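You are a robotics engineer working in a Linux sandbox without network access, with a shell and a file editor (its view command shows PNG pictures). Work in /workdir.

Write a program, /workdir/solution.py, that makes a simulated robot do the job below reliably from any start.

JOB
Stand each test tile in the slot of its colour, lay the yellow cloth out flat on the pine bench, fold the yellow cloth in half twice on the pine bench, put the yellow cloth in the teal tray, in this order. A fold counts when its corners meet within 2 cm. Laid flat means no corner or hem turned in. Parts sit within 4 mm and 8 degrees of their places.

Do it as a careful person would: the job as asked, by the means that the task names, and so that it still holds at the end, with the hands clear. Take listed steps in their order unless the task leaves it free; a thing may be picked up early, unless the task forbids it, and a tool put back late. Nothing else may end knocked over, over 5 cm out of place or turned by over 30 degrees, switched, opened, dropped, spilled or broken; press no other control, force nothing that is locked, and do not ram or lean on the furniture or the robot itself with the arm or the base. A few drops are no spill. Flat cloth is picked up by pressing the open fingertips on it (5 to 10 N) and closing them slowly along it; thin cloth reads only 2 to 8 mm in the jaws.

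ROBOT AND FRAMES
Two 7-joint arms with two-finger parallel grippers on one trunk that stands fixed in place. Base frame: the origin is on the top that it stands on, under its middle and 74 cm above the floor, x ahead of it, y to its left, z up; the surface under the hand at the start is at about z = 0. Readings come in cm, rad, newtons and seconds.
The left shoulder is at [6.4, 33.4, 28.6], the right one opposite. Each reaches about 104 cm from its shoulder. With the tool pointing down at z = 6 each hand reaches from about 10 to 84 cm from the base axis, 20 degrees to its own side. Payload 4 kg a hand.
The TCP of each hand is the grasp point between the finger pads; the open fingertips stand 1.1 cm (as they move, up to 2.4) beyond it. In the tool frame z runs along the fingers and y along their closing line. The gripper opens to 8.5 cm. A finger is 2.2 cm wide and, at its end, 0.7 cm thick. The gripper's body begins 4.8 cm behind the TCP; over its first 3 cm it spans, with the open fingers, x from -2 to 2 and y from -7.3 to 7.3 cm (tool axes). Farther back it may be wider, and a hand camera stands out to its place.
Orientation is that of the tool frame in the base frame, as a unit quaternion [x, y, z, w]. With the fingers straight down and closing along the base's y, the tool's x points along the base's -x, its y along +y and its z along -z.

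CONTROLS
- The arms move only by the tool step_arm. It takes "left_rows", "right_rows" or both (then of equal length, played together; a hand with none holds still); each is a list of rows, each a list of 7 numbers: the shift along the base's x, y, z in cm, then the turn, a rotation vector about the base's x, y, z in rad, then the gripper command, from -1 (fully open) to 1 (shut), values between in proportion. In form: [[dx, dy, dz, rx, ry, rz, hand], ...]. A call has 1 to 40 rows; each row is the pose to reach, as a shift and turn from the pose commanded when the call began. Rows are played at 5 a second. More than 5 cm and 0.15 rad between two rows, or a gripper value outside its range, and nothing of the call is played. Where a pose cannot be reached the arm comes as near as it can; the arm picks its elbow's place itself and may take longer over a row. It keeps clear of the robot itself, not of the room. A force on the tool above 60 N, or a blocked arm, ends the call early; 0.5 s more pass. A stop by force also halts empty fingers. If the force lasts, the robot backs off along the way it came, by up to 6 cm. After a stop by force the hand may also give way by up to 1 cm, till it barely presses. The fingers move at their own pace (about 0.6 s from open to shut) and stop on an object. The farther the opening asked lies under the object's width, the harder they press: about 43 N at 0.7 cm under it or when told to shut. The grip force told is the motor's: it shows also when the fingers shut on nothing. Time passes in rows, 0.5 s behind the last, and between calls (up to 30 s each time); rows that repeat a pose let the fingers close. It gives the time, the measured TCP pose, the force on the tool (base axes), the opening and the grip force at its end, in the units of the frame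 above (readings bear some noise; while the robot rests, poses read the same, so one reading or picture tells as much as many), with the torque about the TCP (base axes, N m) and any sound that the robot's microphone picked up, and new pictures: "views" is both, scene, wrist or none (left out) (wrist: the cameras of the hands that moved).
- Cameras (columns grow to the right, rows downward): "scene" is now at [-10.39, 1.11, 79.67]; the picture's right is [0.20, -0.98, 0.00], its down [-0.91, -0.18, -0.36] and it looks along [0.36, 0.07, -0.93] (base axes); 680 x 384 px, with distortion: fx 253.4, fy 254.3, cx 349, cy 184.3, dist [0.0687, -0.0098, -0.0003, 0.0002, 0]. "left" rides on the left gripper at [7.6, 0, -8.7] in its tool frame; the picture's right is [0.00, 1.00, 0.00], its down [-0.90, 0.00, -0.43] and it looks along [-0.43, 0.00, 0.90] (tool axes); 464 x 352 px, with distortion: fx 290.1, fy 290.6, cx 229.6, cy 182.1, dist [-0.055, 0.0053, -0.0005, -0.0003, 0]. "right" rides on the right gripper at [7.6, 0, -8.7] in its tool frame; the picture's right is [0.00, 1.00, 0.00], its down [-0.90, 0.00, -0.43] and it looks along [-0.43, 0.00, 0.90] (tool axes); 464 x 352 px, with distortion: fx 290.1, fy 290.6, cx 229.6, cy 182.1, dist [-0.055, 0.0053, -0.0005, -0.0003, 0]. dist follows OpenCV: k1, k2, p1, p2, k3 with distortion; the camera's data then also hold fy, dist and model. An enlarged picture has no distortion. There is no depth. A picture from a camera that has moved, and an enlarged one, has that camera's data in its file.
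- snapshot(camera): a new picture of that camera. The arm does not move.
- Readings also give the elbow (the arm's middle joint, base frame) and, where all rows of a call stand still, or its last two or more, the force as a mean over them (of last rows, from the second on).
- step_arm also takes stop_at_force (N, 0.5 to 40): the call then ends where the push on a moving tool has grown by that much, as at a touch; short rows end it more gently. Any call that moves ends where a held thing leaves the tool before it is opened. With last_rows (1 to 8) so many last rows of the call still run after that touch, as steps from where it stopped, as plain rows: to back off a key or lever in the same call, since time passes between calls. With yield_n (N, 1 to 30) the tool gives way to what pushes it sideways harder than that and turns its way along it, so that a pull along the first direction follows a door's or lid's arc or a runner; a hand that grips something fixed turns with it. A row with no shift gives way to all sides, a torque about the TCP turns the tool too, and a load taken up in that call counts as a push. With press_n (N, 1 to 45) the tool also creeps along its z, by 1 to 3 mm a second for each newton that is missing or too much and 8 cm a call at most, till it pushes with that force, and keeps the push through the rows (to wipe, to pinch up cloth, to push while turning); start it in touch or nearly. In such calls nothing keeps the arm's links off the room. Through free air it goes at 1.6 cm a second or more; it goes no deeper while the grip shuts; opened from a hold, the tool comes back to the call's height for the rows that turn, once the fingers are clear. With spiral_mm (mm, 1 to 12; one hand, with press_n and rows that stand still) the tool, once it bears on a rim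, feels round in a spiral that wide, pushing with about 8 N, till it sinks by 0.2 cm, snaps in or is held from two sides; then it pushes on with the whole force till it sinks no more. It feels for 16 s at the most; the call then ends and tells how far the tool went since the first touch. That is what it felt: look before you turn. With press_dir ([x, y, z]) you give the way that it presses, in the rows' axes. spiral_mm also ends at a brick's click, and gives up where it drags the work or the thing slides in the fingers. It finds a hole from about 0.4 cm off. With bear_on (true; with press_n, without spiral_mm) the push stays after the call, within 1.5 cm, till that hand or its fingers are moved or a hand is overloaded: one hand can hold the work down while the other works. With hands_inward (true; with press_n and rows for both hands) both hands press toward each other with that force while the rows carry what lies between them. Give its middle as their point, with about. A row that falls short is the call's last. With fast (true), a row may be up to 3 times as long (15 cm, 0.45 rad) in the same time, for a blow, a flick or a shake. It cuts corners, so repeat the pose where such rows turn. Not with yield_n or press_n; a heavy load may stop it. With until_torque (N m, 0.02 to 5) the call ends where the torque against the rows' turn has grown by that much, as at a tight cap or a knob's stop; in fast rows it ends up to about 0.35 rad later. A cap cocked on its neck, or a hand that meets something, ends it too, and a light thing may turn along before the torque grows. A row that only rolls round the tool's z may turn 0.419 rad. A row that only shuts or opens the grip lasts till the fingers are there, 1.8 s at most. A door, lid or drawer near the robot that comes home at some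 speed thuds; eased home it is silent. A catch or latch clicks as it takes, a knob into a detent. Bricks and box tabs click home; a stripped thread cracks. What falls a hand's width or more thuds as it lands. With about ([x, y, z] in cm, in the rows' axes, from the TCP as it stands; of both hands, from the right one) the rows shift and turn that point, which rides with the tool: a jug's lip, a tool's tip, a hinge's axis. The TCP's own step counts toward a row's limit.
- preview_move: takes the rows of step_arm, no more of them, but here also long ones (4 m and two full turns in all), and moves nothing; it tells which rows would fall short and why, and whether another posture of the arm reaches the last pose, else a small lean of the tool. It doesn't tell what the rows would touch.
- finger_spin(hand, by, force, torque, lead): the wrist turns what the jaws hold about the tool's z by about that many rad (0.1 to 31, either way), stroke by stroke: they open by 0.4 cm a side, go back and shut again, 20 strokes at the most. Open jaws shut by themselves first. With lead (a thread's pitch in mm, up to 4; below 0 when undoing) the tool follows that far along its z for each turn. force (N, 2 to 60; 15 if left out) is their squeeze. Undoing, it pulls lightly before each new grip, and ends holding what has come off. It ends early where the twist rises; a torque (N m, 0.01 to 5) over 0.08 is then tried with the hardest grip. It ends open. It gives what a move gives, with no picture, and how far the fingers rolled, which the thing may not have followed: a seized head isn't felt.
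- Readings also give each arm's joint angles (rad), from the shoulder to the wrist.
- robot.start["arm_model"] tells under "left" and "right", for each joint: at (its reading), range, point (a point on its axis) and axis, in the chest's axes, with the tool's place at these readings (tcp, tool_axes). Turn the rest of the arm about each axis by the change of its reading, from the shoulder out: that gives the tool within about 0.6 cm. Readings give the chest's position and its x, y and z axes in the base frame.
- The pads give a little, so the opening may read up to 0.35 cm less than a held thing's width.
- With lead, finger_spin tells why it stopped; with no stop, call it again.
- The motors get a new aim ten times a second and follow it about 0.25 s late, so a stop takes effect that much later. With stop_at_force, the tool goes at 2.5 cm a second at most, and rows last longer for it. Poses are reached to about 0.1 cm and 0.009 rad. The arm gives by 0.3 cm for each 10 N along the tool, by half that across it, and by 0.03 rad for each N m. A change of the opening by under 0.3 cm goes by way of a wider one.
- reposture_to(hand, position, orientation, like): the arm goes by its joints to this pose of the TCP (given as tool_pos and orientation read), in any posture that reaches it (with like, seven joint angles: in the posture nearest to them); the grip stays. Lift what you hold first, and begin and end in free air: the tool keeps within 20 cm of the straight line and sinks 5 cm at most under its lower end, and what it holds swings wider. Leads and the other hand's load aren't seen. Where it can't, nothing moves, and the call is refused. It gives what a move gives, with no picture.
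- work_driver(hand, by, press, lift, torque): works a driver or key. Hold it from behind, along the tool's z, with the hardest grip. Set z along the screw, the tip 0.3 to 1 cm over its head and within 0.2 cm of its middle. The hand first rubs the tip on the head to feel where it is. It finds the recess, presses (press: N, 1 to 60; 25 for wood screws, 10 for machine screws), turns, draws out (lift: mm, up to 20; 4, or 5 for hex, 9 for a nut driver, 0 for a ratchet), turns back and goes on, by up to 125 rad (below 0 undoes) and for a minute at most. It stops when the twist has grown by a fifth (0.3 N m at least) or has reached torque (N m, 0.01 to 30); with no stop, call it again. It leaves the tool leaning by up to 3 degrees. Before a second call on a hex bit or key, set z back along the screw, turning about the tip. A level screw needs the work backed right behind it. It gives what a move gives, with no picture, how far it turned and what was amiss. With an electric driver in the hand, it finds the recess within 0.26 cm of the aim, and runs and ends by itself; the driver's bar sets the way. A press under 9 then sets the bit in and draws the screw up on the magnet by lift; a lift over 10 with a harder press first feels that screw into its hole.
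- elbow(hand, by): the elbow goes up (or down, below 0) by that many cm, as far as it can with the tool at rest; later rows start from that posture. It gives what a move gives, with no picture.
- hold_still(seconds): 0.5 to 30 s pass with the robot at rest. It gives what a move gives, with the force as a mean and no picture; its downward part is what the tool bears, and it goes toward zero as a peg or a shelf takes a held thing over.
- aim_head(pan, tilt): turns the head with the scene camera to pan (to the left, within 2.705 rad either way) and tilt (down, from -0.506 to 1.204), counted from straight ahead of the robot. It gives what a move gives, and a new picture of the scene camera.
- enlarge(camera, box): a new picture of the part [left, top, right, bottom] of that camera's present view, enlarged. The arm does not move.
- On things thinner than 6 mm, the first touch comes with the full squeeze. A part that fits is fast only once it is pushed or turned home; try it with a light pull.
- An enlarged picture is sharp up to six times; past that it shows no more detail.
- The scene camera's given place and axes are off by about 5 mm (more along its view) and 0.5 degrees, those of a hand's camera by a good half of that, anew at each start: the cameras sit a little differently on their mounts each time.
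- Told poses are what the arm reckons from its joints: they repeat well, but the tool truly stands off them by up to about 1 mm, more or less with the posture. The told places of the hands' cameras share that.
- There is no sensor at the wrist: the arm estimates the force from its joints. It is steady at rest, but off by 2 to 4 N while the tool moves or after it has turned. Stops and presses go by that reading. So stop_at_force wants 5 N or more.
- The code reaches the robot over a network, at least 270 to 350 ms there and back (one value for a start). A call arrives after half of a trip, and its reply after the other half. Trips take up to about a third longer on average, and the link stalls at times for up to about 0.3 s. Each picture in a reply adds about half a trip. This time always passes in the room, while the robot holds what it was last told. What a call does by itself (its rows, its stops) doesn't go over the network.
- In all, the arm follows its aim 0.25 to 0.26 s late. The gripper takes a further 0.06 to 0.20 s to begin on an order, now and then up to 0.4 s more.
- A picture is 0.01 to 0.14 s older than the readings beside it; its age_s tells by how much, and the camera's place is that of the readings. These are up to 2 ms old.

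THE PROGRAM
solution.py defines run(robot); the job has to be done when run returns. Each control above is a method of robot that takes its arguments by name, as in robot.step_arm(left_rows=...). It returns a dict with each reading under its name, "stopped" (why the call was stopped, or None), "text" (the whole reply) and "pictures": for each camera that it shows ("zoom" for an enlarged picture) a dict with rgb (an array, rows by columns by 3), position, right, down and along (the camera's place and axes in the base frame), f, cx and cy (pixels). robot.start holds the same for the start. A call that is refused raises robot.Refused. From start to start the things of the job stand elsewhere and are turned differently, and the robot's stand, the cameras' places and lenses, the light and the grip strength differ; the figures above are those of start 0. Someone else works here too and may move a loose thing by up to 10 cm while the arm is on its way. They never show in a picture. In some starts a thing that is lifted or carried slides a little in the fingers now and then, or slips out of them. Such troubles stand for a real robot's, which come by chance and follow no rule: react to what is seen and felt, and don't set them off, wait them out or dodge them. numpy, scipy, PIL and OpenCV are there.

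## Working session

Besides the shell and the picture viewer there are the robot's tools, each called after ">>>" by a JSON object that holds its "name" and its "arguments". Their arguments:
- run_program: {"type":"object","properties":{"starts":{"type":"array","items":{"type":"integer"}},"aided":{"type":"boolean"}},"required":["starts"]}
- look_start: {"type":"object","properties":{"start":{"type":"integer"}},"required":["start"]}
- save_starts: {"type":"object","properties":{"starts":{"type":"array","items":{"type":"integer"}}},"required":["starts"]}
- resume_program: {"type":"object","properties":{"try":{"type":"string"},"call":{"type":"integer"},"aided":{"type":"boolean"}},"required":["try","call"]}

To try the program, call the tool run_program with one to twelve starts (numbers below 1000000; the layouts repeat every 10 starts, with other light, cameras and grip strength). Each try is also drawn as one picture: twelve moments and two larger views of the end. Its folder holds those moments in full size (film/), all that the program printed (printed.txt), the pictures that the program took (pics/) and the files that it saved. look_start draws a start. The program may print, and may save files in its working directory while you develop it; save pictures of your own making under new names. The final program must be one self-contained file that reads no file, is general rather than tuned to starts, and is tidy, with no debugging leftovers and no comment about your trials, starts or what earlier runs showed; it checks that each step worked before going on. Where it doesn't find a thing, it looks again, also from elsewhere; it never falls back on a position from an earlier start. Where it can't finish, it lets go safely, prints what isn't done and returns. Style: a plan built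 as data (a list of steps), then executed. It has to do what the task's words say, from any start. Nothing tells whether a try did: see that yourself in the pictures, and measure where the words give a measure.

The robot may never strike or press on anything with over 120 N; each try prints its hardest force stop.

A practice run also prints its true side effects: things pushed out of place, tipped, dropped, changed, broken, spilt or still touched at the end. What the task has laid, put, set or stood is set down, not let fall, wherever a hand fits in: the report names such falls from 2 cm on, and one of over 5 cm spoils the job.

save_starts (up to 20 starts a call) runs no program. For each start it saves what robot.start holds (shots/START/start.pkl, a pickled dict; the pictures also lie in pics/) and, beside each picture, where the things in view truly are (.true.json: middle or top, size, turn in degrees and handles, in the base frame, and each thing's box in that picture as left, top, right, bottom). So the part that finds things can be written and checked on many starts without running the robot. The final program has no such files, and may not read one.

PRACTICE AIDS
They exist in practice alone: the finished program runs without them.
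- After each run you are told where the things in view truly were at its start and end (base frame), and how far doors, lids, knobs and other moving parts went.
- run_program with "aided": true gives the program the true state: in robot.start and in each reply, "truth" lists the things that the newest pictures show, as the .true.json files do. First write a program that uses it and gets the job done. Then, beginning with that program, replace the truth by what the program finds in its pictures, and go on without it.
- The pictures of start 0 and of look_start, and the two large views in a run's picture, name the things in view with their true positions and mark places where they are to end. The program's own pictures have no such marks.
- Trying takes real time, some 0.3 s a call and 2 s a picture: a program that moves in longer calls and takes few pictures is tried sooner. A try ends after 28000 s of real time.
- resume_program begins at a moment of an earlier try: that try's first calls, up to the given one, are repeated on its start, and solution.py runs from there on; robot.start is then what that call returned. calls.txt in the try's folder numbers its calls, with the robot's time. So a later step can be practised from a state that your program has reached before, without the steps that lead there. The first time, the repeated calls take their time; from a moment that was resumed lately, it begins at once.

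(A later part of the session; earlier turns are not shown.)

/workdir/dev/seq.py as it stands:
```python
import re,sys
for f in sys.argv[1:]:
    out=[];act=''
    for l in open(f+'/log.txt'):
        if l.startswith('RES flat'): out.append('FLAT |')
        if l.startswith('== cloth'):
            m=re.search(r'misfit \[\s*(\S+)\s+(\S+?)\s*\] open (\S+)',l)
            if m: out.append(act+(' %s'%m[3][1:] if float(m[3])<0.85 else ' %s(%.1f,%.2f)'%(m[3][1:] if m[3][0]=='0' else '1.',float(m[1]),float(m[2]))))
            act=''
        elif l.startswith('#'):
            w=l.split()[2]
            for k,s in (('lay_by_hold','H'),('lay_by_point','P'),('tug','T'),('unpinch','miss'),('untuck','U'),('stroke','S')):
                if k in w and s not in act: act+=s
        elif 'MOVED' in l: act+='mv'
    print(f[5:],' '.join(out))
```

```bash
cd /workdir; python3 dev/seq.py runs/039_start* 2>&1 | cut -c1-700; for d in runs/039_start*; do echo "# $d"; grep -h "RES" $d/log.txt | cut -c1-200; done
```

```text
039_start36 
039_start37  .28 P .56  .56 H .85(1.3,0.46) T .92(1.9,0.19) T .93(1.4,0.28) S .93(0.9,0.21) T .97(0.7,0.07) T .99(0.5,0.12) FLAT |  .99(0.6,0.09)  .53  .53  .27  .27  .27  .28  .26  .27  .28  .28 P .41 H .73 H .77 T .90(0.9,0.19) T .91(0.5,0.11) S .90(0.6,0.15) T .93(0.5,0.10) U .91(0.3,0.23) T .92(0.4,0.13) S .92(0.3,0.11) U .89(0.4,0.44) FLAT | FLAT |
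039_start38  .28 P .33  .33 H .42 H .34 H .50 H .72 H .84 T .98(2.8,0.21) T .99(2.5,0.19) S .99(2.6,0.10) T .98(2.3,0.17) T .98(2.4,0.13) T .98(2.4,0.09) S .98(2.2,0.09) U .98(1.8,0.08) T .97(1.5,0.10) S .97(1.1,0.09) T .97(0.8,0.11) FLAT |  .97(0.8,0.11)  .52  .52 miss .51 miss .50  .27  .27 FLAT | FLAT |
039_start39 
039_start40  .28 P .32  .32 P .33 H .47 H .88(0.9,0.51) T .98(0.5,0.13) FLAT |  .98(0.5,0.13)  .52  .52  .28  .28 P .50 H .52 H .76 T .89(1.5,0.61) T .95(1.8,0.14) S .93(1.6,0.14) T .94(1.8,0.10) U .97(1.4,0.15) T .96(1.1,0.12) S .96(1.3,0.12) U .96(2.7,0.20) T .96(1.2,0.15) S .97(0.9,0.12) T .97(0.9,0.10) U .97(0.9,0.11) T .97(0.8,0.12) FLAT |  .97(1.0,0.13)
039_start41  .28 P .31  .31 H .57 H .65 H .87(1.4,0.33) T .98(0.9,0.12) T .98(0.7,0.11) FLAT |  .98(0.7,0.08)  .52  .52 miss .50 miss .50  .27  .27  .27  .28
039_start42  .28 P .27  .27 H .57 miss .62 H .78 T .94(0.9,0.25) T .95(0.6,0.08) FLAT |  .95(0.7,0.08)  .52  .52 miss .47  .47 H .50 H .44 miss .46 H .41 miss .42 P .30 P .35 P .40 H .62 miss .63 miss .64 FLAT | FLAT |
039_start43  .28 P .54  .54 H .77 T .79 T .82 H .81 T .95(1.7,0.45) T .93(0.6,0.21) S .93(0.7,0.24) T .93(0.5,0.21) U .92(0.5,0.33) T .95(1.1,0.34) T .98(0.7,0.09) FLAT |  .98(0.7,0.11)  .51  .51 miss .50  .26  .26  .26  .28
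039_start44  .28 P .22  .22 H .48 H .67 H .90(1.4,0.20) T .98(0.9,0.12) T .96(0.7,0.12) T .98(0.7,0.10) FLAT |  .98(0.6,0.10)  .53  .53  .27  .27  .27  .26
039_start45  .28 P .28  .28 P .30 H .45 H .80 T .75 H .84 T .92(1.2,0.25) T .94(0.8,0.36) S .94(0.6,0.40) T .95(0.6,0.34) U .88(0.9,0.44) T .95(0.5,0.33) S .95(0.8,0.30) U .88(0.8,0.39) T .98(0.3,0.12) FLAT |  .98(0.4,0.13)  .52  .52 miss .51 miss .51 miss .51 miss .50  .27  .27  .27
039_start46  .28 P .31  .31 H .52 H .89(1.7,0.17) T .94(2.1,0.30) T .96(2.1,0.29) S .96(1.9,0.35) T .96(2.1,0.35) U .95(1.1,0.30) T .99(0.6,0.12) FLAT |  .99(0.6,0.09)  .52  .52 miss .51 miss .51  .26  .26  .26  .27
039_start47  .28 P .56  .56 H .75 H .82 T .84 T .90(1.2,0.13) S .90(1.3,0.17) T .91(1.1,0.12) U .91(1.1,0.15) T .92(1.1,0.16) S .92(0.7,0.15) U .89(0.9,0.24) T .96(0.8,0.28) S .94(0.7,0.13) T .98(0.9,0.10) U .97(0.7,0.76) T .98(0.8,0.11) FLAT |  .98(0.8,0.13)  .52  .52  .27  .27  .27  .26
# runs/039_start36
RES dropped green 0.85
RES raise green 0 53.8 [ 19.8 -69. ] 50 2.5 0.0 [[85.7, -56.2, -73.2], 50.0, 90]
RES stand the green tile in its slot FAILED Trouble('the green tile is not to be seen')
# runs/039_start37
RES flat 9 216.9 open 0.99 sides [27.3, 27.3, 27.5, 27.4] diag 38.6 38.8 z [0.2, 0.1, 0.1, 0.1]
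RES fold1 257.1 top-bottom R,L [[-0.0, -0.3], [-0.1, 0.2]] open 0.53 sides [0.3, 27.6, 0.2, 27.1] d
RES fold2 296.7 spread 1.5 BO BI TI TO [[0.7, -0.3, 0.2], [-0.3, 0.1, 0.2], [-0.6, 0.5, 0.2], [0.1, -0.2, 0.6]]
RES stow FAILED Askew('the fingers do not get hold of the folded cloth')
RES stow 391.0 spread 1.8 BO BI TI TO [[0.4, 0.1, 0.1], [-0.6, 0.4, 0.2], [-0.6, 0.2, 0.4], [0.8, -0.6, 0.6]] corners off tray middle [-26.7  -8.7]
RES flat FAILED Trouble('time cap')
RES flat 31 690.5 open 0.95 sides [27.1, 27.5, 27.4, 23.9] diag 38.7 36.2 z [0.1, 0.1, 0.1, 0.2]
# runs/039_start38
RES flat 19 506.6 open 0.97 sides [27.5, 27.5, 26.7, 27.5] diag 39.1 38.1 z [0.1, 0.1, 0.1, 0.2]
RES fold1 544.7 top-bottom R,L [[-0.0, 0.8], [-0.1, 0.4]] open 0.52 sides [27.3, 0.5, 27.0, 0.8] d
RES fold2 FAILED Askew('the cloth does not lie square')
RES fold2 654.7 spread 2.2 BO BI TI TO [[1.2, -0.7, 0.1], [-0.8, -0.8, 0.2], [0.0, 1.1, 0.2], [-0.5, 0.5, 0.6]]
RES flat FAILED Trouble('time cap')
RES flat 26 692.0 open 0.41 sides [16.2, 3.5, 20.0, 21.4] diag 13.4 18.8 z [0.1, 1.0, 0.1, 0.3]
# runs/039_start39
RES dropped green 0.85
RES stand the cream tile in its slot FAILED Trouble('the cream tile does not go into its slot')
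# runs/039_start40
RES flat 7 198.8 open 0.98 sides [27.1, 27.4, 27.4, 26.4] diag 38.4 38.2 z [0.3, 0.1, 0.1, 0.1]
RES fold1 237.7 top-bottom R,L [[-0.4, 0.0], [0.0, 0.6]] open 0.52 sides [0.4, 27.5, 0.6, 27.0] d
RES fold2 FAILED Askew('the cloth does not lie square')
RES fold2 274.6 spread 1.9 BO BI TI TO [[0.6, -0.2, 0.1], [-0.8, 0.4, 0.3], [-0.5, 0.6, 1.2], [0.7, -0.6, 0.8]]
RES flat 28 648.3 open 0.97 sides [27.0, 27.3, 26.9, 26.9] diag 38.4 38.0 z [0.1, 0.1, 0.1, 0.1]
RES fold1 FAILED Trouble('time cap')
RES fold1 686.4 top-bottom R,L [[0.2, -0.1], [1.5, -1.2]] open 0.51 sides [27.3, 0.3, 26.3, 1.9] d
# runs/039_start41
RES flat 8 237.6 open 0.98 sides [27.6, 26.9, 26.9, 27.3] diag 38.6 38.3 z [0.1, 0.1, 0.2, 0.1]
RES fold1 271.7 top-bottom R,L [[-0.1, -0.1], [-0.3, -0.7]] open 0.52 sides [27.7, 0.6, 27.1, 0.8] d
RES fold2 378.1 spread 1.1 BO BI TI TO [[0.5, 0.1, 0.1], [-0.3, 0.5, 0.1], [-0.5, -0.4, 0.1], [0.3, -0.2, 0.6]]
RES stow 432.8 spread 1.3 BO BI TI TO [[0.2, 0.5, 0.5], [0.1, 0.5, 0.6], [-0.4, -0.6, 0.7], [0.1, -0.4, 0.8]] corners off tray middle [-7.7 -6.8]
# runs/039_start42
RES flat 8 205.1 open 0.95 sides [27.0, 27.3, 27.0, 26.3] diag 38.0 38.1 z [0.1, 1.4, 0.1, 0.4]
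RES fold1 246.0 top-bottom R,L [[0.3, 0.6], [-0.1, -0.5]] open 0.52 sides [0.7, 27.7, 0.7, 26.6] d
RES fold2 FAILED Askew('the cloth does not lie square')
RES fold2 284.2 spread 24.2 BO BI TI TO [[9.0, -7.1, 0.3], [8.7, -7.7, 0.1], [-9.5, 8.3, 0.1], [-8.1, 6.6, 0.3]]
RES flat FAILED Trouble('time cap')
RES flat 24 683.5 open 0.92 sides [24.8, 24.9, 25.8, 26.3] diag 37.8 34.1 z [0.8, 0.1, 0.1, 0.7]
# runs/039_start43
RES flat 14 317.0 open 0.98 sides [27.4, 27.1, 27.1, 26.0] diag 38.3 37.8 z [0.1, 0.1, 0.1, 1.1]
RES fold1 352.9 top-bottom R,L [[0.1, 0.1], [-0.1, -0.2]] open 0.51 sides [0.1, 26.8, 0.2, 27.1] d
RES fold2 422.8 spread 2.3 BO BI TI TO [[1.0, -0.2, 0.1], [-0.1, -0.3, 0.1], [-1.1, 0.8, 0.1], [0.1, -0.4, 0.4]]
RES stow 474.6 spread 2.3 BO BI TI TO [[0.8, -0.2, 0.5], [-0.1, -0.3, 0.5], [-1.1, 1.0, 0.5], [0.5, -0.6, 0.9]] corners off tray middle [-7.5 -6.1]
# runs/039_start44
RES flat 9 253.6 open 0.98 sides [27.1, 27.2, 27.2, 27.5] diag 39.1 38.0 z [0.1, 0.4, 0.1, 0.1]
RES fold1 292.7 top-bottom R,L [[-0.0, 0.5], [-0.1, 0.8]] open 0.53 sides [27.3, 0.8, 27.6, 0.5] d
RES fold2 334.8 spread 1.4 BO BI TI TO [[0.9, -0.1, 0.1], [-0.5, 0.0, 0.1], [-0.1, 0.3, 0.2], [-0.1, -0.2, 0.2]]
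RES stow 395.6 spread 0.5 BO BI TI TO [[0.3, 0.0, 0.5], [-0.2, -0.2, 0.5], [0.1, 0.2, 0.6], [-0.2, 0.0, 0.7]] corners off tray middle [-7.4 -7.1]
# runs/039_start45
RES flat 17 423.8 open 0.98 sides [26.6, 27.5, 27.5, 27.7] diag 38.9 38.4 z [0.1, 0.1, 0.1, 0.1]
RES fold1 467.1 top-bottom R,L [[0.2, 0.4], [-0.3, -0.1]] open 0.52 sides [27.0, 0.5, 27.5, 0.3] d
RES fold2 639.9 spread 1.6 BO BI TI TO [[0.8, -0.1, 0.1], [-0.2, -0.2, 0.1], [-0.7, 0.4, 0.2], [0.2, -0.2, 0.4]]
RES stow FAILED Trouble('time cap')
RES stow 691.4 spread 0.8 BO BI TI TO [[0.5, -0.0, 0.5], [-0.2, -0.1, 0.6], [-0.3, 0.2, 0.7], [0.0, -0.1, 0.8]] corners off tray middle [-7.2 -7.1]
# runs/039_start46
RES dropped green 0.85
RES raise green 0 35.1 [ 40.4 -74.9] 90 2.5 0.11 [[40.3, -74.9, 1.7], 90.0, 90]
RES raise green 1 56.5 [ 39.2 -45.2] 80 1.6 0.11 [[39.2, -45.1, 0.8], -11.0, 90]
RES dropped cream 0.4
RES flat 11 483.9 open 0.99 sides [27.0, 27.4, 26.9, 26.9] diag 37.8 38.8 z [0.1, 0.1, 0.2, 0.6]
RES fold1 524.4 top-bottom R,L [[0.1, 0.7], [0.2, 0.2]] open 0.52 sides [27.5, 0.7, 27.0, 0.5] d
RES fold2 618.9 spread 4.8 BO BI TI TO [[0.5, -0.8, 0.1], [-0.0, 3.4, 0.1], [-0.3, -1.4, 0.2], [-0.1, -1.0, 0.5]]
RES stow 669.6 spread 4.5 BO BI TI TO [[0.2, -0.8, 0.5], [0.1, 3.1, 0.6], [-0.1, -1.4, 0.6], [-0.3, -0.8, 1.0]] corners off tray middle [-7.2 -6.2]
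# runs/039_start47
RES flat 18 435.3 open 0.98 sides [25.8, 27.4, 27.6, 26.5] diag 37.6 38.3 z [0.1, 0.1, 0.7, 0.4]
RES fold1 478.1 top-bottom R,L [[-0.6, -0.1], [0.0, 0.0]] open 0.52 sides [0.7, 26.9, 0.9, 26.8] d
RES fold2 513.3 spread 1.1 BO BI TI TO [[0.2, -0.0, 0.1], [-0.2, 0.3, 0.1], [-0.2, -0.1, 0.1], [0.1, -0.1, 1.1]]
RES stow 564.2 spread 1.1 BO BI TI TO [[0.3, -0.1, 0.5], [-0.1, 0.2, 0.5], [-0.1, -0.1, 0.5], [-0.0, 0.1, 1.5]] corners off tray middle [-7.5 -6.8]
```

```bash
cd /workdir; ls; ls src dev; wc -l src/*.py
```

```text
__pycache__
dev
pics
runs
shots
solution.py
src
start0
tmp
dev:
base.py
build.sh
col.py
collect.py
draw.py
e1.py
e10.py
e11.py
e2.py
e3.py
e4.py
e5.py
e6.py
e7.py
e8.py
e9.py
ed.py
f2.py
f3.py
f4.py
hooks.py
ids.py
ids_gen.py
lib.py
looks.py
mock.py
mont.py
rounds.py
seq.py
t1.py
t10.py
t11.py
t12.py
t13.py
t14.py
t15.py
t16.py
t17.py
t18.py
t19.py
t2.py
t20.py
t3.py
t4.py
t5.py
t6.py
t7.py
t8.py
t9.py
u1.py
vis.py
x1.py
x2.py
xlib.py

src:
10_motion.py
20_vision.py
30_shape.py
40_parts.py
50_job.py
55_tiles.py
60_cloth.py
65_fold.py
70_plan.py
  314 src/10_motion.py
  165 src/20_vision.py
  137 src/30_shape.py
  168 src/40_parts.py
  113 src/50_job.py
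  152 src/55_tiles.py
  357 src/60_cloth.py
  123 src/65_fold.py
   39 src/70_plan.py
 1568 total
```

```bash
cd /workdir; cat src/60_cloth.py
```

```text
# ---------------------------------------------------------------- spreading the cloth

PINCH_GAP, RELEASE_Z, HEAP_X, MOST_LAYS = 4.0, 2.5, 25.0, 30
LAY_X = {1: (18.0, 50.5), -1: (55.0, 23.0)}


def holds(rig, hands):
    return all(rig.gap(hand) > 0.1 for hand in hands)


def pinch(job, grips, force, steps, shifts=None, least=0):
    """Press the open fingertips on the cloth, close them along it and raise the ridge a little.

    Tells whether the hands hold cloth, and the right one at least so much."""
    rig, shifts = job.rig, shifts or {hand: np.zeros(2) for hand in grips}
    low = {hand: altered(p, z=p[2] + 0.6 - tip_shortfall(p[6]) + length(p[4:6])) for hand, p in grips.items()}
    if not rig.move(low, step=2.5):
        return False
    shares = np.r_[np.zeros(5), np.linspace(0, 1, steps + 1)]
    rig.press({hand: [altered(p, xy=p[:2] + shifts[hand] * share, gap=p[6] * (1 - share)) for share in shares]
               for hand, p in low.items()}, force)
    rig.move({hand: [altered(rig.aim[hand], z=rig.aim[hand][2] + rise, gap=0) for rise in (0.05, 0.1, 0.15, 0.8, 2.2)]
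              for hand in grips}, despite_loss=True)
    return holds(rig, grips) and rig.gap('right') > least


def unpinch(job, grips):
    """Undo a pinch: press the fingertips on the cloth again and open them along it."""
    rig = job.rig
    if rig.move({hand: altered(rig.aim[hand], z=0.6 + length(rig.aim[hand][4:6])) for hand in grips}, step=1.5, despite_loss=True):
        rig.press({hand: [altered(rig.aim[hand], gap=(p[6] + 1) * share) for share in np.r_[np.zeros(4), np.linspace(0, 1, 8)]]
                   for hand, p in grips.items()}, 8)
    job.let_go(grips)


def scoop(rig, grips, outward):
    """Close the outer fingers on a folded edge and rise with it, so that it stands up in the jaws."""
    def stage(p, closed, rise):
        return altered(p, xy=p[:2] - outward * p[6] * closed / 2, z=p[2] + rise, gap=p[6] * (1 - closed))

    if not rig.move(grips, step=2.5):
        return False
    path = ((0.11, 0), (0.22, 0), (0.33, 0.05), (0.44, 0.25), (0.55, 0.6), (0.66, 0.9), (0.77, 0.9), (0.77, 0.9),
            (0.77, 0.5), (0.77, 0.2), (0.88, 0.2), (1, 0.2), (1, 0.2))
    rig.move({hand: [stage(p, *step) for step in path] for hand, p in grips.items()}, despite_loss=True)
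    return holds(rig, grips)


def take(job, patch, grips, slack, **pinching):
    """Hover over the grips and, if the cloth still lies there, pinch it; tell whether the hands hold it."""
    if not job.hover(grips, patch, slack):
        return False
    if pinch(job, grips, **pinching):
        return True
    unpinch(job, grips)
    return False


def ways_through(stations):
    return {hand: [eased(hand, station[hand]) for station in stations] for hand in stations[0]}


def carry(rig, stations, step=4.0, **options):
    """Move the holding hands through stations, each a pose for every one of them."""
    return rig.move(ways_through(stations), step=step, despite_loss=True, **options)


def swing(start, end, heights):
    """Stations that turn and shift a pair of hands together from start to end."""
    (a, b), (c, d) = ([poses[hand][:2] for hand in HANDS] for poses in (start, end))
    stations = []
    for share, z in zip(np.linspace(0, 1, len(heights)), heights):
        half = toward(heading(a - b) + share * wrap(heading(c - d) - heading(a - b))) / 2
        half *= length(a - b) + share * (length(c - d) - length(a - b))
        middle = (a + b + share * (c + d - a - b)) / 2
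        stations.append({hand: altered(start[hand] + share * (end[hand] - start[hand]), middle + side * half, z)
                         for side, hand in zip((1, -1), HANDS)})
    return stations


def set_down(rig, hands, way, outward):
    """Lower the held ridges to the bench and open the fingers outward, so that no corner turns under."""
    rig.move({hand: altered(rig.aim[hand], xy=rig.aim[hand][:2] + way, z=0.4 + length(rig.aim[hand][4:6]))
              for hand in hands}, step=1.0, despite_loss=True)
    ways = {}
    for hand in hands:
        now, closing = rig.aim[hand], across(toward(rig.aim[hand][3]))
        shift = 2.7 * closing * np.sign(closing @ outward[hand])
        ways[hand] = [altered(now, xy=now[:2] + shift * share, z=now[2] + up, gap=5.5 * share)
                      for share, up in ((0.25, 0), (0.5, 0), (0.75, 0), (1, 0), (1, 0), (1, 0), (1, 4))]
    rig.move(ways)


def grip_options(hand, xy, closing, gap, lean=(0, 0)):
    """Poses that close along a direction, as (cost, pose); they lean across that direction only."""
    options, side = [], across(closing)
    for half_turns in range(-3, 4):
        p = pose(xy, 0, heading(side) + half_turns * PI, side * (side @ lean), gap)
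        if abs(p[3] - easy_yaw(hand, xy)) < PI:
            p = eased(hand, p, side, 0.4)
            options.append((strain(hand, p) + 2 * length(p[4:6]), p))
    return options


def footing(cloth, spot, closing):
    """The place nearest to the spot at which both fingertips stand on the cloth, or None."""
    places = spot + np.mgrid[-6:6:0.2, -6:6:0.2].reshape(2, -1).T
    tips = [closing * side * PINCH_GAP / 2 + across(closing) * end * 0.8 for side in (1, -1) for end in (1, -1)]
    places = places[np.all([cloth.depth(places + tip) > 0.85 for tip in tips], 0)]
    return places[np.linalg.norm(places - spot, axis=1).argmin()] if len(places) else None


def grips_near(job, cloth, hand, spot, closings, lean=(0, 0)):
    """Grips of a hand near a spot of the cloth, as (cost, pose)."""
    return [(cost + 0.5 * length(place - spot) + job.hindrance(p) + 0.15 * abs(p[3] - job.rig.aim[hand][3]), p)
            for closing in closings if (place := footing(cloth, spot, closing)) is not None
            for cost, p in grip_options(hand, place, closing, PINCH_GAP, lean)]


def splay(span):
    """How far two hands lean apart to hold this near together."""
    return np.interp(span, [9, 14], [0.22, 0])


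class Hold:
    """A grip of both hands on the cloth, and the way along x in which they lay it out."""

    def __init__(self, job, cloth, grips, taut):
        left, right = (grips[hand][:2] for hand in HANDS)
        self.grips, self.taut, self.line, self.span = grips, taut, unit(left - right), length(left - right)
        self.turn, self.y = wrap(PI / 2 - heading(self.line)), job.place[1]
        self.way = 1 if (cloth.middle - right) @ across(self.line) > -1.5 else -1
        self.hang = SIDE if taut else SIDE + 4.5

    def shifts(self):
        """How the hands move while they close, so that they do not pull against each other."""
        return {hand: -side * self.line * abs(across(toward(self.grips[hand][3])) @ self.line) * PINCH_GAP / 2
                for side, hand in zip((1, -1), HANDS)}

    def laying(self, span):
        """The stations from the cloth hanging to its lying on the bench."""
        return [{hand: pose([np.interp(share, [0, 1], LAY_X[self.way]), self.y] + OUTWARD[hand] * min(span, widest) / 2,
                            z, grip[3] + self.turn, [self.way * lean, 0] + OUTWARD[hand] * splay(span))
                 for hand, grip in self.grips.items()}
                for share, z, lean, widest in ((0, self.hang, 0.45, LANE), (0.45, self.hang / 2 + 1, 0.35, LANE),
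                                               (0.9, RELEASE_Z + 0.5, 0.05, LANE - 12), (1, RELEASE_Z, 0, LANE - 14))]

    def lifting(self, held, span):
        return swing(held, self.laying(span)[0], (9, 18, self.hang - 4, self.hang))

    def feasible(self, rig):
        held = {hand: altered(self.grips[hand], xy=self.grips[hand][:2] + shift) for hand, shift in self.shifts().items()}
        span = length(held['left'][:2] - held['right'][:2])
        ways = ways_through([held, *self.lifting(held, span), *self.laying(span)[1:]])
        if min(map(clearance, ways['left'], ways['right'])) < 0.6:
            return False
        return rig.reaches({hand: [altered(rig.aim[hand], z=max(rig.aim[hand][2], TRAVEL_Z)), altered(way[0], z=TRAVEL_Z),
                                   altered(way[0], z=1), *way[1:]] for hand, way in ways.items()})


def holds_at(job, cloth, marks, straight):
    """The holds at two landmarks that suit the arms, easiest first."""
    found = []
    for left, right in (marks, marks[::-1]):
        line, span = unit(left.at - right.at), length(left.at - right.at) - 4
        turn, taut = wrap(PI / 2 - heading(line)), straight and span > 21
        if abs(turn) > 2:
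            continue
        choices = []
        for side, hand, mark in zip((1, -1), HANDS, (left, right)):
            closings = [mark.forward, mark.backward] + ([line, across(line)] if mark.trueness < 0.6 else [])
            choices.append([])
            for cost, p in grips_near(job, cloth, hand, mark.at, closings, side * line * splay(span)):
                end = pose(job.place + OUTWARD[hand] * (SIDE - 4 if straight else SIDE + 2) / 2, RELEASE_Z, p[3] + turn)
                cost += strain(hand, eased(hand, end)) + job.hindrance(end) + 3 * abs(toward(p[3]) @ line) * mark.trueness
                choices[-1].append((cost, p))
        for (left_cost, left_grip), (right_cost, right_grip) in itertools.product(*choices):
            hold = Hold(job, cloth, {'left': left_grip, 'right': right_grip}, taut)
            cost = left_cost + right_cost + 0.5 * abs(turn)
            if cost < 14:
                found.append((cost + crowding(left_grip, right_grip) + crowding(*hold.laying(hold.span)[-1].values()), hold))
    return [hold for cost, hold in sorted(found, key=lambda hold: hold[0]) if cost < 14]


def plan_hold(job, cloth, doubtful):
    """The most promising hold that the arms can reach, or None."""
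    for merit, straight, *marks in pairs_of(cloth, doubtful)[:8]:
        for hold in holds_at(job, cloth, marks, straight > 0.6)[:2] if merit > 0.8 else []:
            if hold.feasible(job.rig):
                return hold
    return None


def lay_by_hold(rig, hold):
    """Lift the cloth, draw it taut between the hands and lay it down by dragging it along x."""
    held = {hand: rig.aim[hand] for hand in HANDS}
    span = length(held['left'][:2] - held['right'][:2])
    if carry(rig, hold.lifting(held, span)) and not hold.taut and holds(rig, HANDS):
        span = max(span, SIDE + 5)
        if not carry(rig, hold.laying(span)[:1], step=0.3, stop_at_force=6):
            span = abs(rig.aim['left'][1] - rig.aim['right'][1]) - 0.8
    carry(rig, hold.laying(span), step=2.6)
    way = np.array([hold.way, 0])
    set_down(rig, HANDS, way, {hand: way + OUTWARD[hand] for hand in HANDS})


def plan_point(job, cloth, spot, closings):
    """The easiest grip of the right hand near a spot, or else in the middle of the cloth."""
    options = (grips_near(job, cloth, 'right', spot, closings)
               or grips_near(job, cloth, 'right', cloth.deepest(), [toward(angle) for angle in np.arange(4) * PI / 4]))
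    if not options:
        raise Trouble('there is no place on the cloth for the fingertips')
    return {'right': min(options, key=lambda option: option[0] + 0.5 * abs(option[1][3] - PI))[1]}


def lay_by_point(job, y):
    """Let the cloth hang from the right hand and drag it out along y, so that a corner trails."""
    rig, held = job.rig, job.rig.aim['right']
    stations = [{'right': pose((HEAP_X, y + on), z, held[3], (0.4 * lean, -lean))}
                for on, z, lean in ((10, 32, 0.3), (23, 38, 0.45), (3, 19, 0.3), (-13, RELEASE_Z + 0.5, 0), (-16, RELEASE_Z, 0))]
    rig.move({'left': job.aside('left', y + 15)})
    carry(rig, [{'right': altered(held, z=18)}] + stations[:2])
    carry(rig, stations[2:], step=2.8)
    set_down(rig, ['right'], OUTWARD['right'], OUTWARD)
    job.last_seen['cloth'] = np.array([HEAP_X, y])


def clear_tray(job):
    """Where the cloth reaches to the tray, lift that part over the rim and lay the cloth aside."""
    for _ in range(5):
        cloth = job.find('cloth')
        tray = Patch(cloth.picture, 'teal', cloth.middle, TRAY_RIM_Z / 2)
        if tray.area < 30 or (apart := cdist(cloth.outline, tray.outline).min(1)).min() > 2:
            return
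        tip = cloth.outline[apart.argmin()]
        away = unit(cloth.middle - tip)
        grips = plan_point(job, cloth, tip + 4.2 * away, [across(away)])
        if take(job, cloth, grips, 2.0, force=9, steps=7):
            carry(job.rig, [{'right': altered(grips['right'], xy=tip + away * on, z=z, gap=0)}
                            for on, z in ((2, 3.5), (-1, 6), (-1.5, 12), (4, 14))], step=1.8)
            lay_by_point(job, cloth.middle[1] + 2)
    raise Trouble('the cloth does not come clear of the tray')


def tug(job, cloth, way):
    """Press on the two corners that face this way along x and draw the cloth smooth by them."""
    rig, (middle, axis, sizes) = job.rig, cloth.rectangle()
    inner = cloth.origin + np.argwhere(cloth.depths > 1.25)[:, ::-1] * cloth.CELL
    spots = {hand: inner[(inner @ (way * axis + side * across(axis))).argmax()] for side, hand in zip((1, -1), HANDS)}
    reach = np.clip(way * (WORK_X - 3 - middle[0]) + 3, 3, 8)
    front = middle + way * axis * (sizes[0] / 2 - 1.5 + reach)
    front[1] += np.clip(job.place[1] - front[1], -0.4 * reach, 0.4 * reach)
    line = across(toward(heading(axis) - np.clip(heading(axis), -0.02 * reach, 0.02 * reach)))
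    tips, ends = {}, {}
    for side, hand in zip((1, -1), HANDS):
        end = front + side * line * (SIDE / 2 - 0.8)
        end[1] = np.clip(end[1], job.place[1] - LANE / 2 + 3, job.place[1] + LANE / 2 - 3)
        tips[hand] = eased(hand, pose(spots[hand], 0, PI))
        ends[hand] = eased(hand, altered(tips[hand], xy=end))
    if job.hover(tips, cloth, 1.0) and rig.move({hand: altered(p, z=0.6 + length(p[4:6])) for hand, p in tips.items()}, step=2.5):
        shares = np.r_[np.zeros(5), np.linspace(0, 1, int(reach / 0.7) + 3), 1]
        rig.press({hand: [altered(p + share * (ends[hand] - p), z=rig.aim[hand][2]) for share in shares]
                   for hand, p in tips.items()}, 7, press_dir=[0, 0, -1])
    rig.move({hand: altered(rig.aim[hand], z=HOVER_Z) for hand in HANDS})


def grip_across(job, cloth, spot, outward, gap):
    """The hand that best closes across an edge of the cloth at a spot, and its pose."""
    return min(((cost + strain(hand, altered(p, lean=p[4:6] - 0.6 * outward)) + job.hindrance(p)
                 - 0.1 * (spot - cloth.middle) @ OUTWARD[hand], hand, p)
                for hand in HANDS for cost, p in grip_options(hand, spot, outward, gap)), key=lambda option: option[0])[1:]


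def opening(start, outward, width, tilt):
    """Poses in which the inner fingertip stays and the outer one, lifted by the tilt, moves outward."""
    return [altered(start, start[:2] + outward * gap / 2, start[2] - tip_shortfall(gap), gap=gap,
                    lean=start[4:6] - outward * tilt / (gap + 2)) for gap in np.r_[np.zeros(4), np.linspace(0, width, 9), width]]


def stroke(job, cloth, edge, outward, depth):
    """Pin the cloth with one fingertip and glide out over it with the other, to open a flap that lies on top."""
    inside = min(depth + 2.6, 5.5)
    hand, grip = grip_across(job, cloth, edge - inside * outward, outward, 0)
    path = opening(altered(grip, z=length(grip[4:6]) + 0.5), outward, min(inside + depth, 8), 0.35)
    if job.hover({hand: grip}, cloth, 1.0) and job.rig.move({hand: path[0]}, step=2.5):
        job.rig.press({hand: path}, 7, press_dir=[0, 0, -1])
    job.let_go([hand])


def untuck(job, cloth, edge, outward, depth):
    """Stand up an edge that is turned under, swing its flap out and draw it flat."""
    rig, (hand, grip) = job.rig, grip_across(job, cloth, edge - 0.8 * outward, outward, 3.0)
    floor = length(grip[4:6])

    def station(out, z, lean=0.0):
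        return altered(grip, edge + out * outward, floor + z, lean=grip[4:6] + lean * outward, gap=0)

    if job.hover({hand: grip}, cloth, 1.0) and scoop(rig, {hand: altered(grip, z=floor + 0.1)}, outward):
        rig.move({hand: [station(-2.3, 2.2), station(-2.3, 2.2, -0.6), station(-3, 1, -0.6), station(-4, 0.6, -0.6),
                         station(-4.3, 0.4)]}, step=0.9, despite_loss=True)
        rig.press({hand: opening(station(-4.3, 0.4), outward, min(depth + 2.8, 5.5), 0.05)}, 8)
    job.let_go([hand])


# The touches that follow a lay, each with the share of the cloth that has to lie open for it.
TOUCHES = ((tug, 0.74), (tug, 0.76), (stroke, 0.83), (tug, 0.84), (untuck, 0.84), (tug, 0.84), (stroke, 0.86), (untuck, 0.88),
           (tug, 0.86), (stroke, 0.9), (tug, 0.9), (untuck, 0.92), (tug, 0.9), (tug, 0.94))


def smooth(job, cloth, way):
    """Touch up a cloth that lies nearly open; give it as it then lies."""
    tried = []
    for touch, least in TOUCHES:
        if lies_flat(cloth, job.leeway) or cloth.area < least * SIDE ** 2:
            break
        tuck = tuck_of(cloth, tried) if touch is not tug else None
        if tuck and tuck[0][0] < BENCH_EDGE_X - 2.5:
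            touch(job, cloth, *tuck)
            tried, way = tried + [tuck[0]] * (touch is untuck), 1 if tuck[0][0] > cloth.middle[0] else -1
        else:
            way = -way if (way * (cloth.outline[:, 0] - WORK_X + 5)).max() > 19 else way
            tug(job, cloth, way)
            way = -way
        job.leeway = min(job.leeway + 0.02, 0.3)
        cloth = job.find('cloth')
    return cloth


def spread_cloth(job):
    """Lay the cloth out by the best hold that shows and smooth it, until it lies flat."""
    doubtful, areas, way, job.leeway = [], [], 1, 0.0
    for _ in range(MOST_LAYS):
        cloth = job.find('cloth')
        if way:
            cloth, way = smooth(job, cloth, way), 0
        if lies_flat(cloth, job.leeway):
            return
        areas.append(cloth.area / SIDE ** 2)
        stuck = len(areas) > 4 and max(areas[-4:]) < min(0.6, areas[-5] + 0.03)
        hold = None if stuck else plan_hold(job, cloth, doubtful)
        slack = 1.5 if areas[-1] > 0.6 else 3.0
        if hold:
            grips = hold.grips
        else:
            corner = max(corners_of(cloth), key=lambda mark: mark.trueness - sum(length(mark.at - spot) < 6 for spot in doubtful))
            grips, areas = plan_point(job, cloth, corner.at, [corner.forward, corner.backward]), []
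        if not take(job, cloth, grips, slack, force=8, steps=6, shifts=hold and hold.shifts()):
            doubtful += [grip[:2] for grip in grips.values()]
            continue
        if hold:
            lay_by_hold(job.rig, hold)
            job.last_seen['cloth'], way = job.place + [4 * hold.way - 3, 0], hold.way
        else:
            lay_by_point(job, job.place[1])
        doubtful = [job.rig.aim[hand][:2] for hand in grips]
    raise Trouble('the cloth does not come to lie flat')
```

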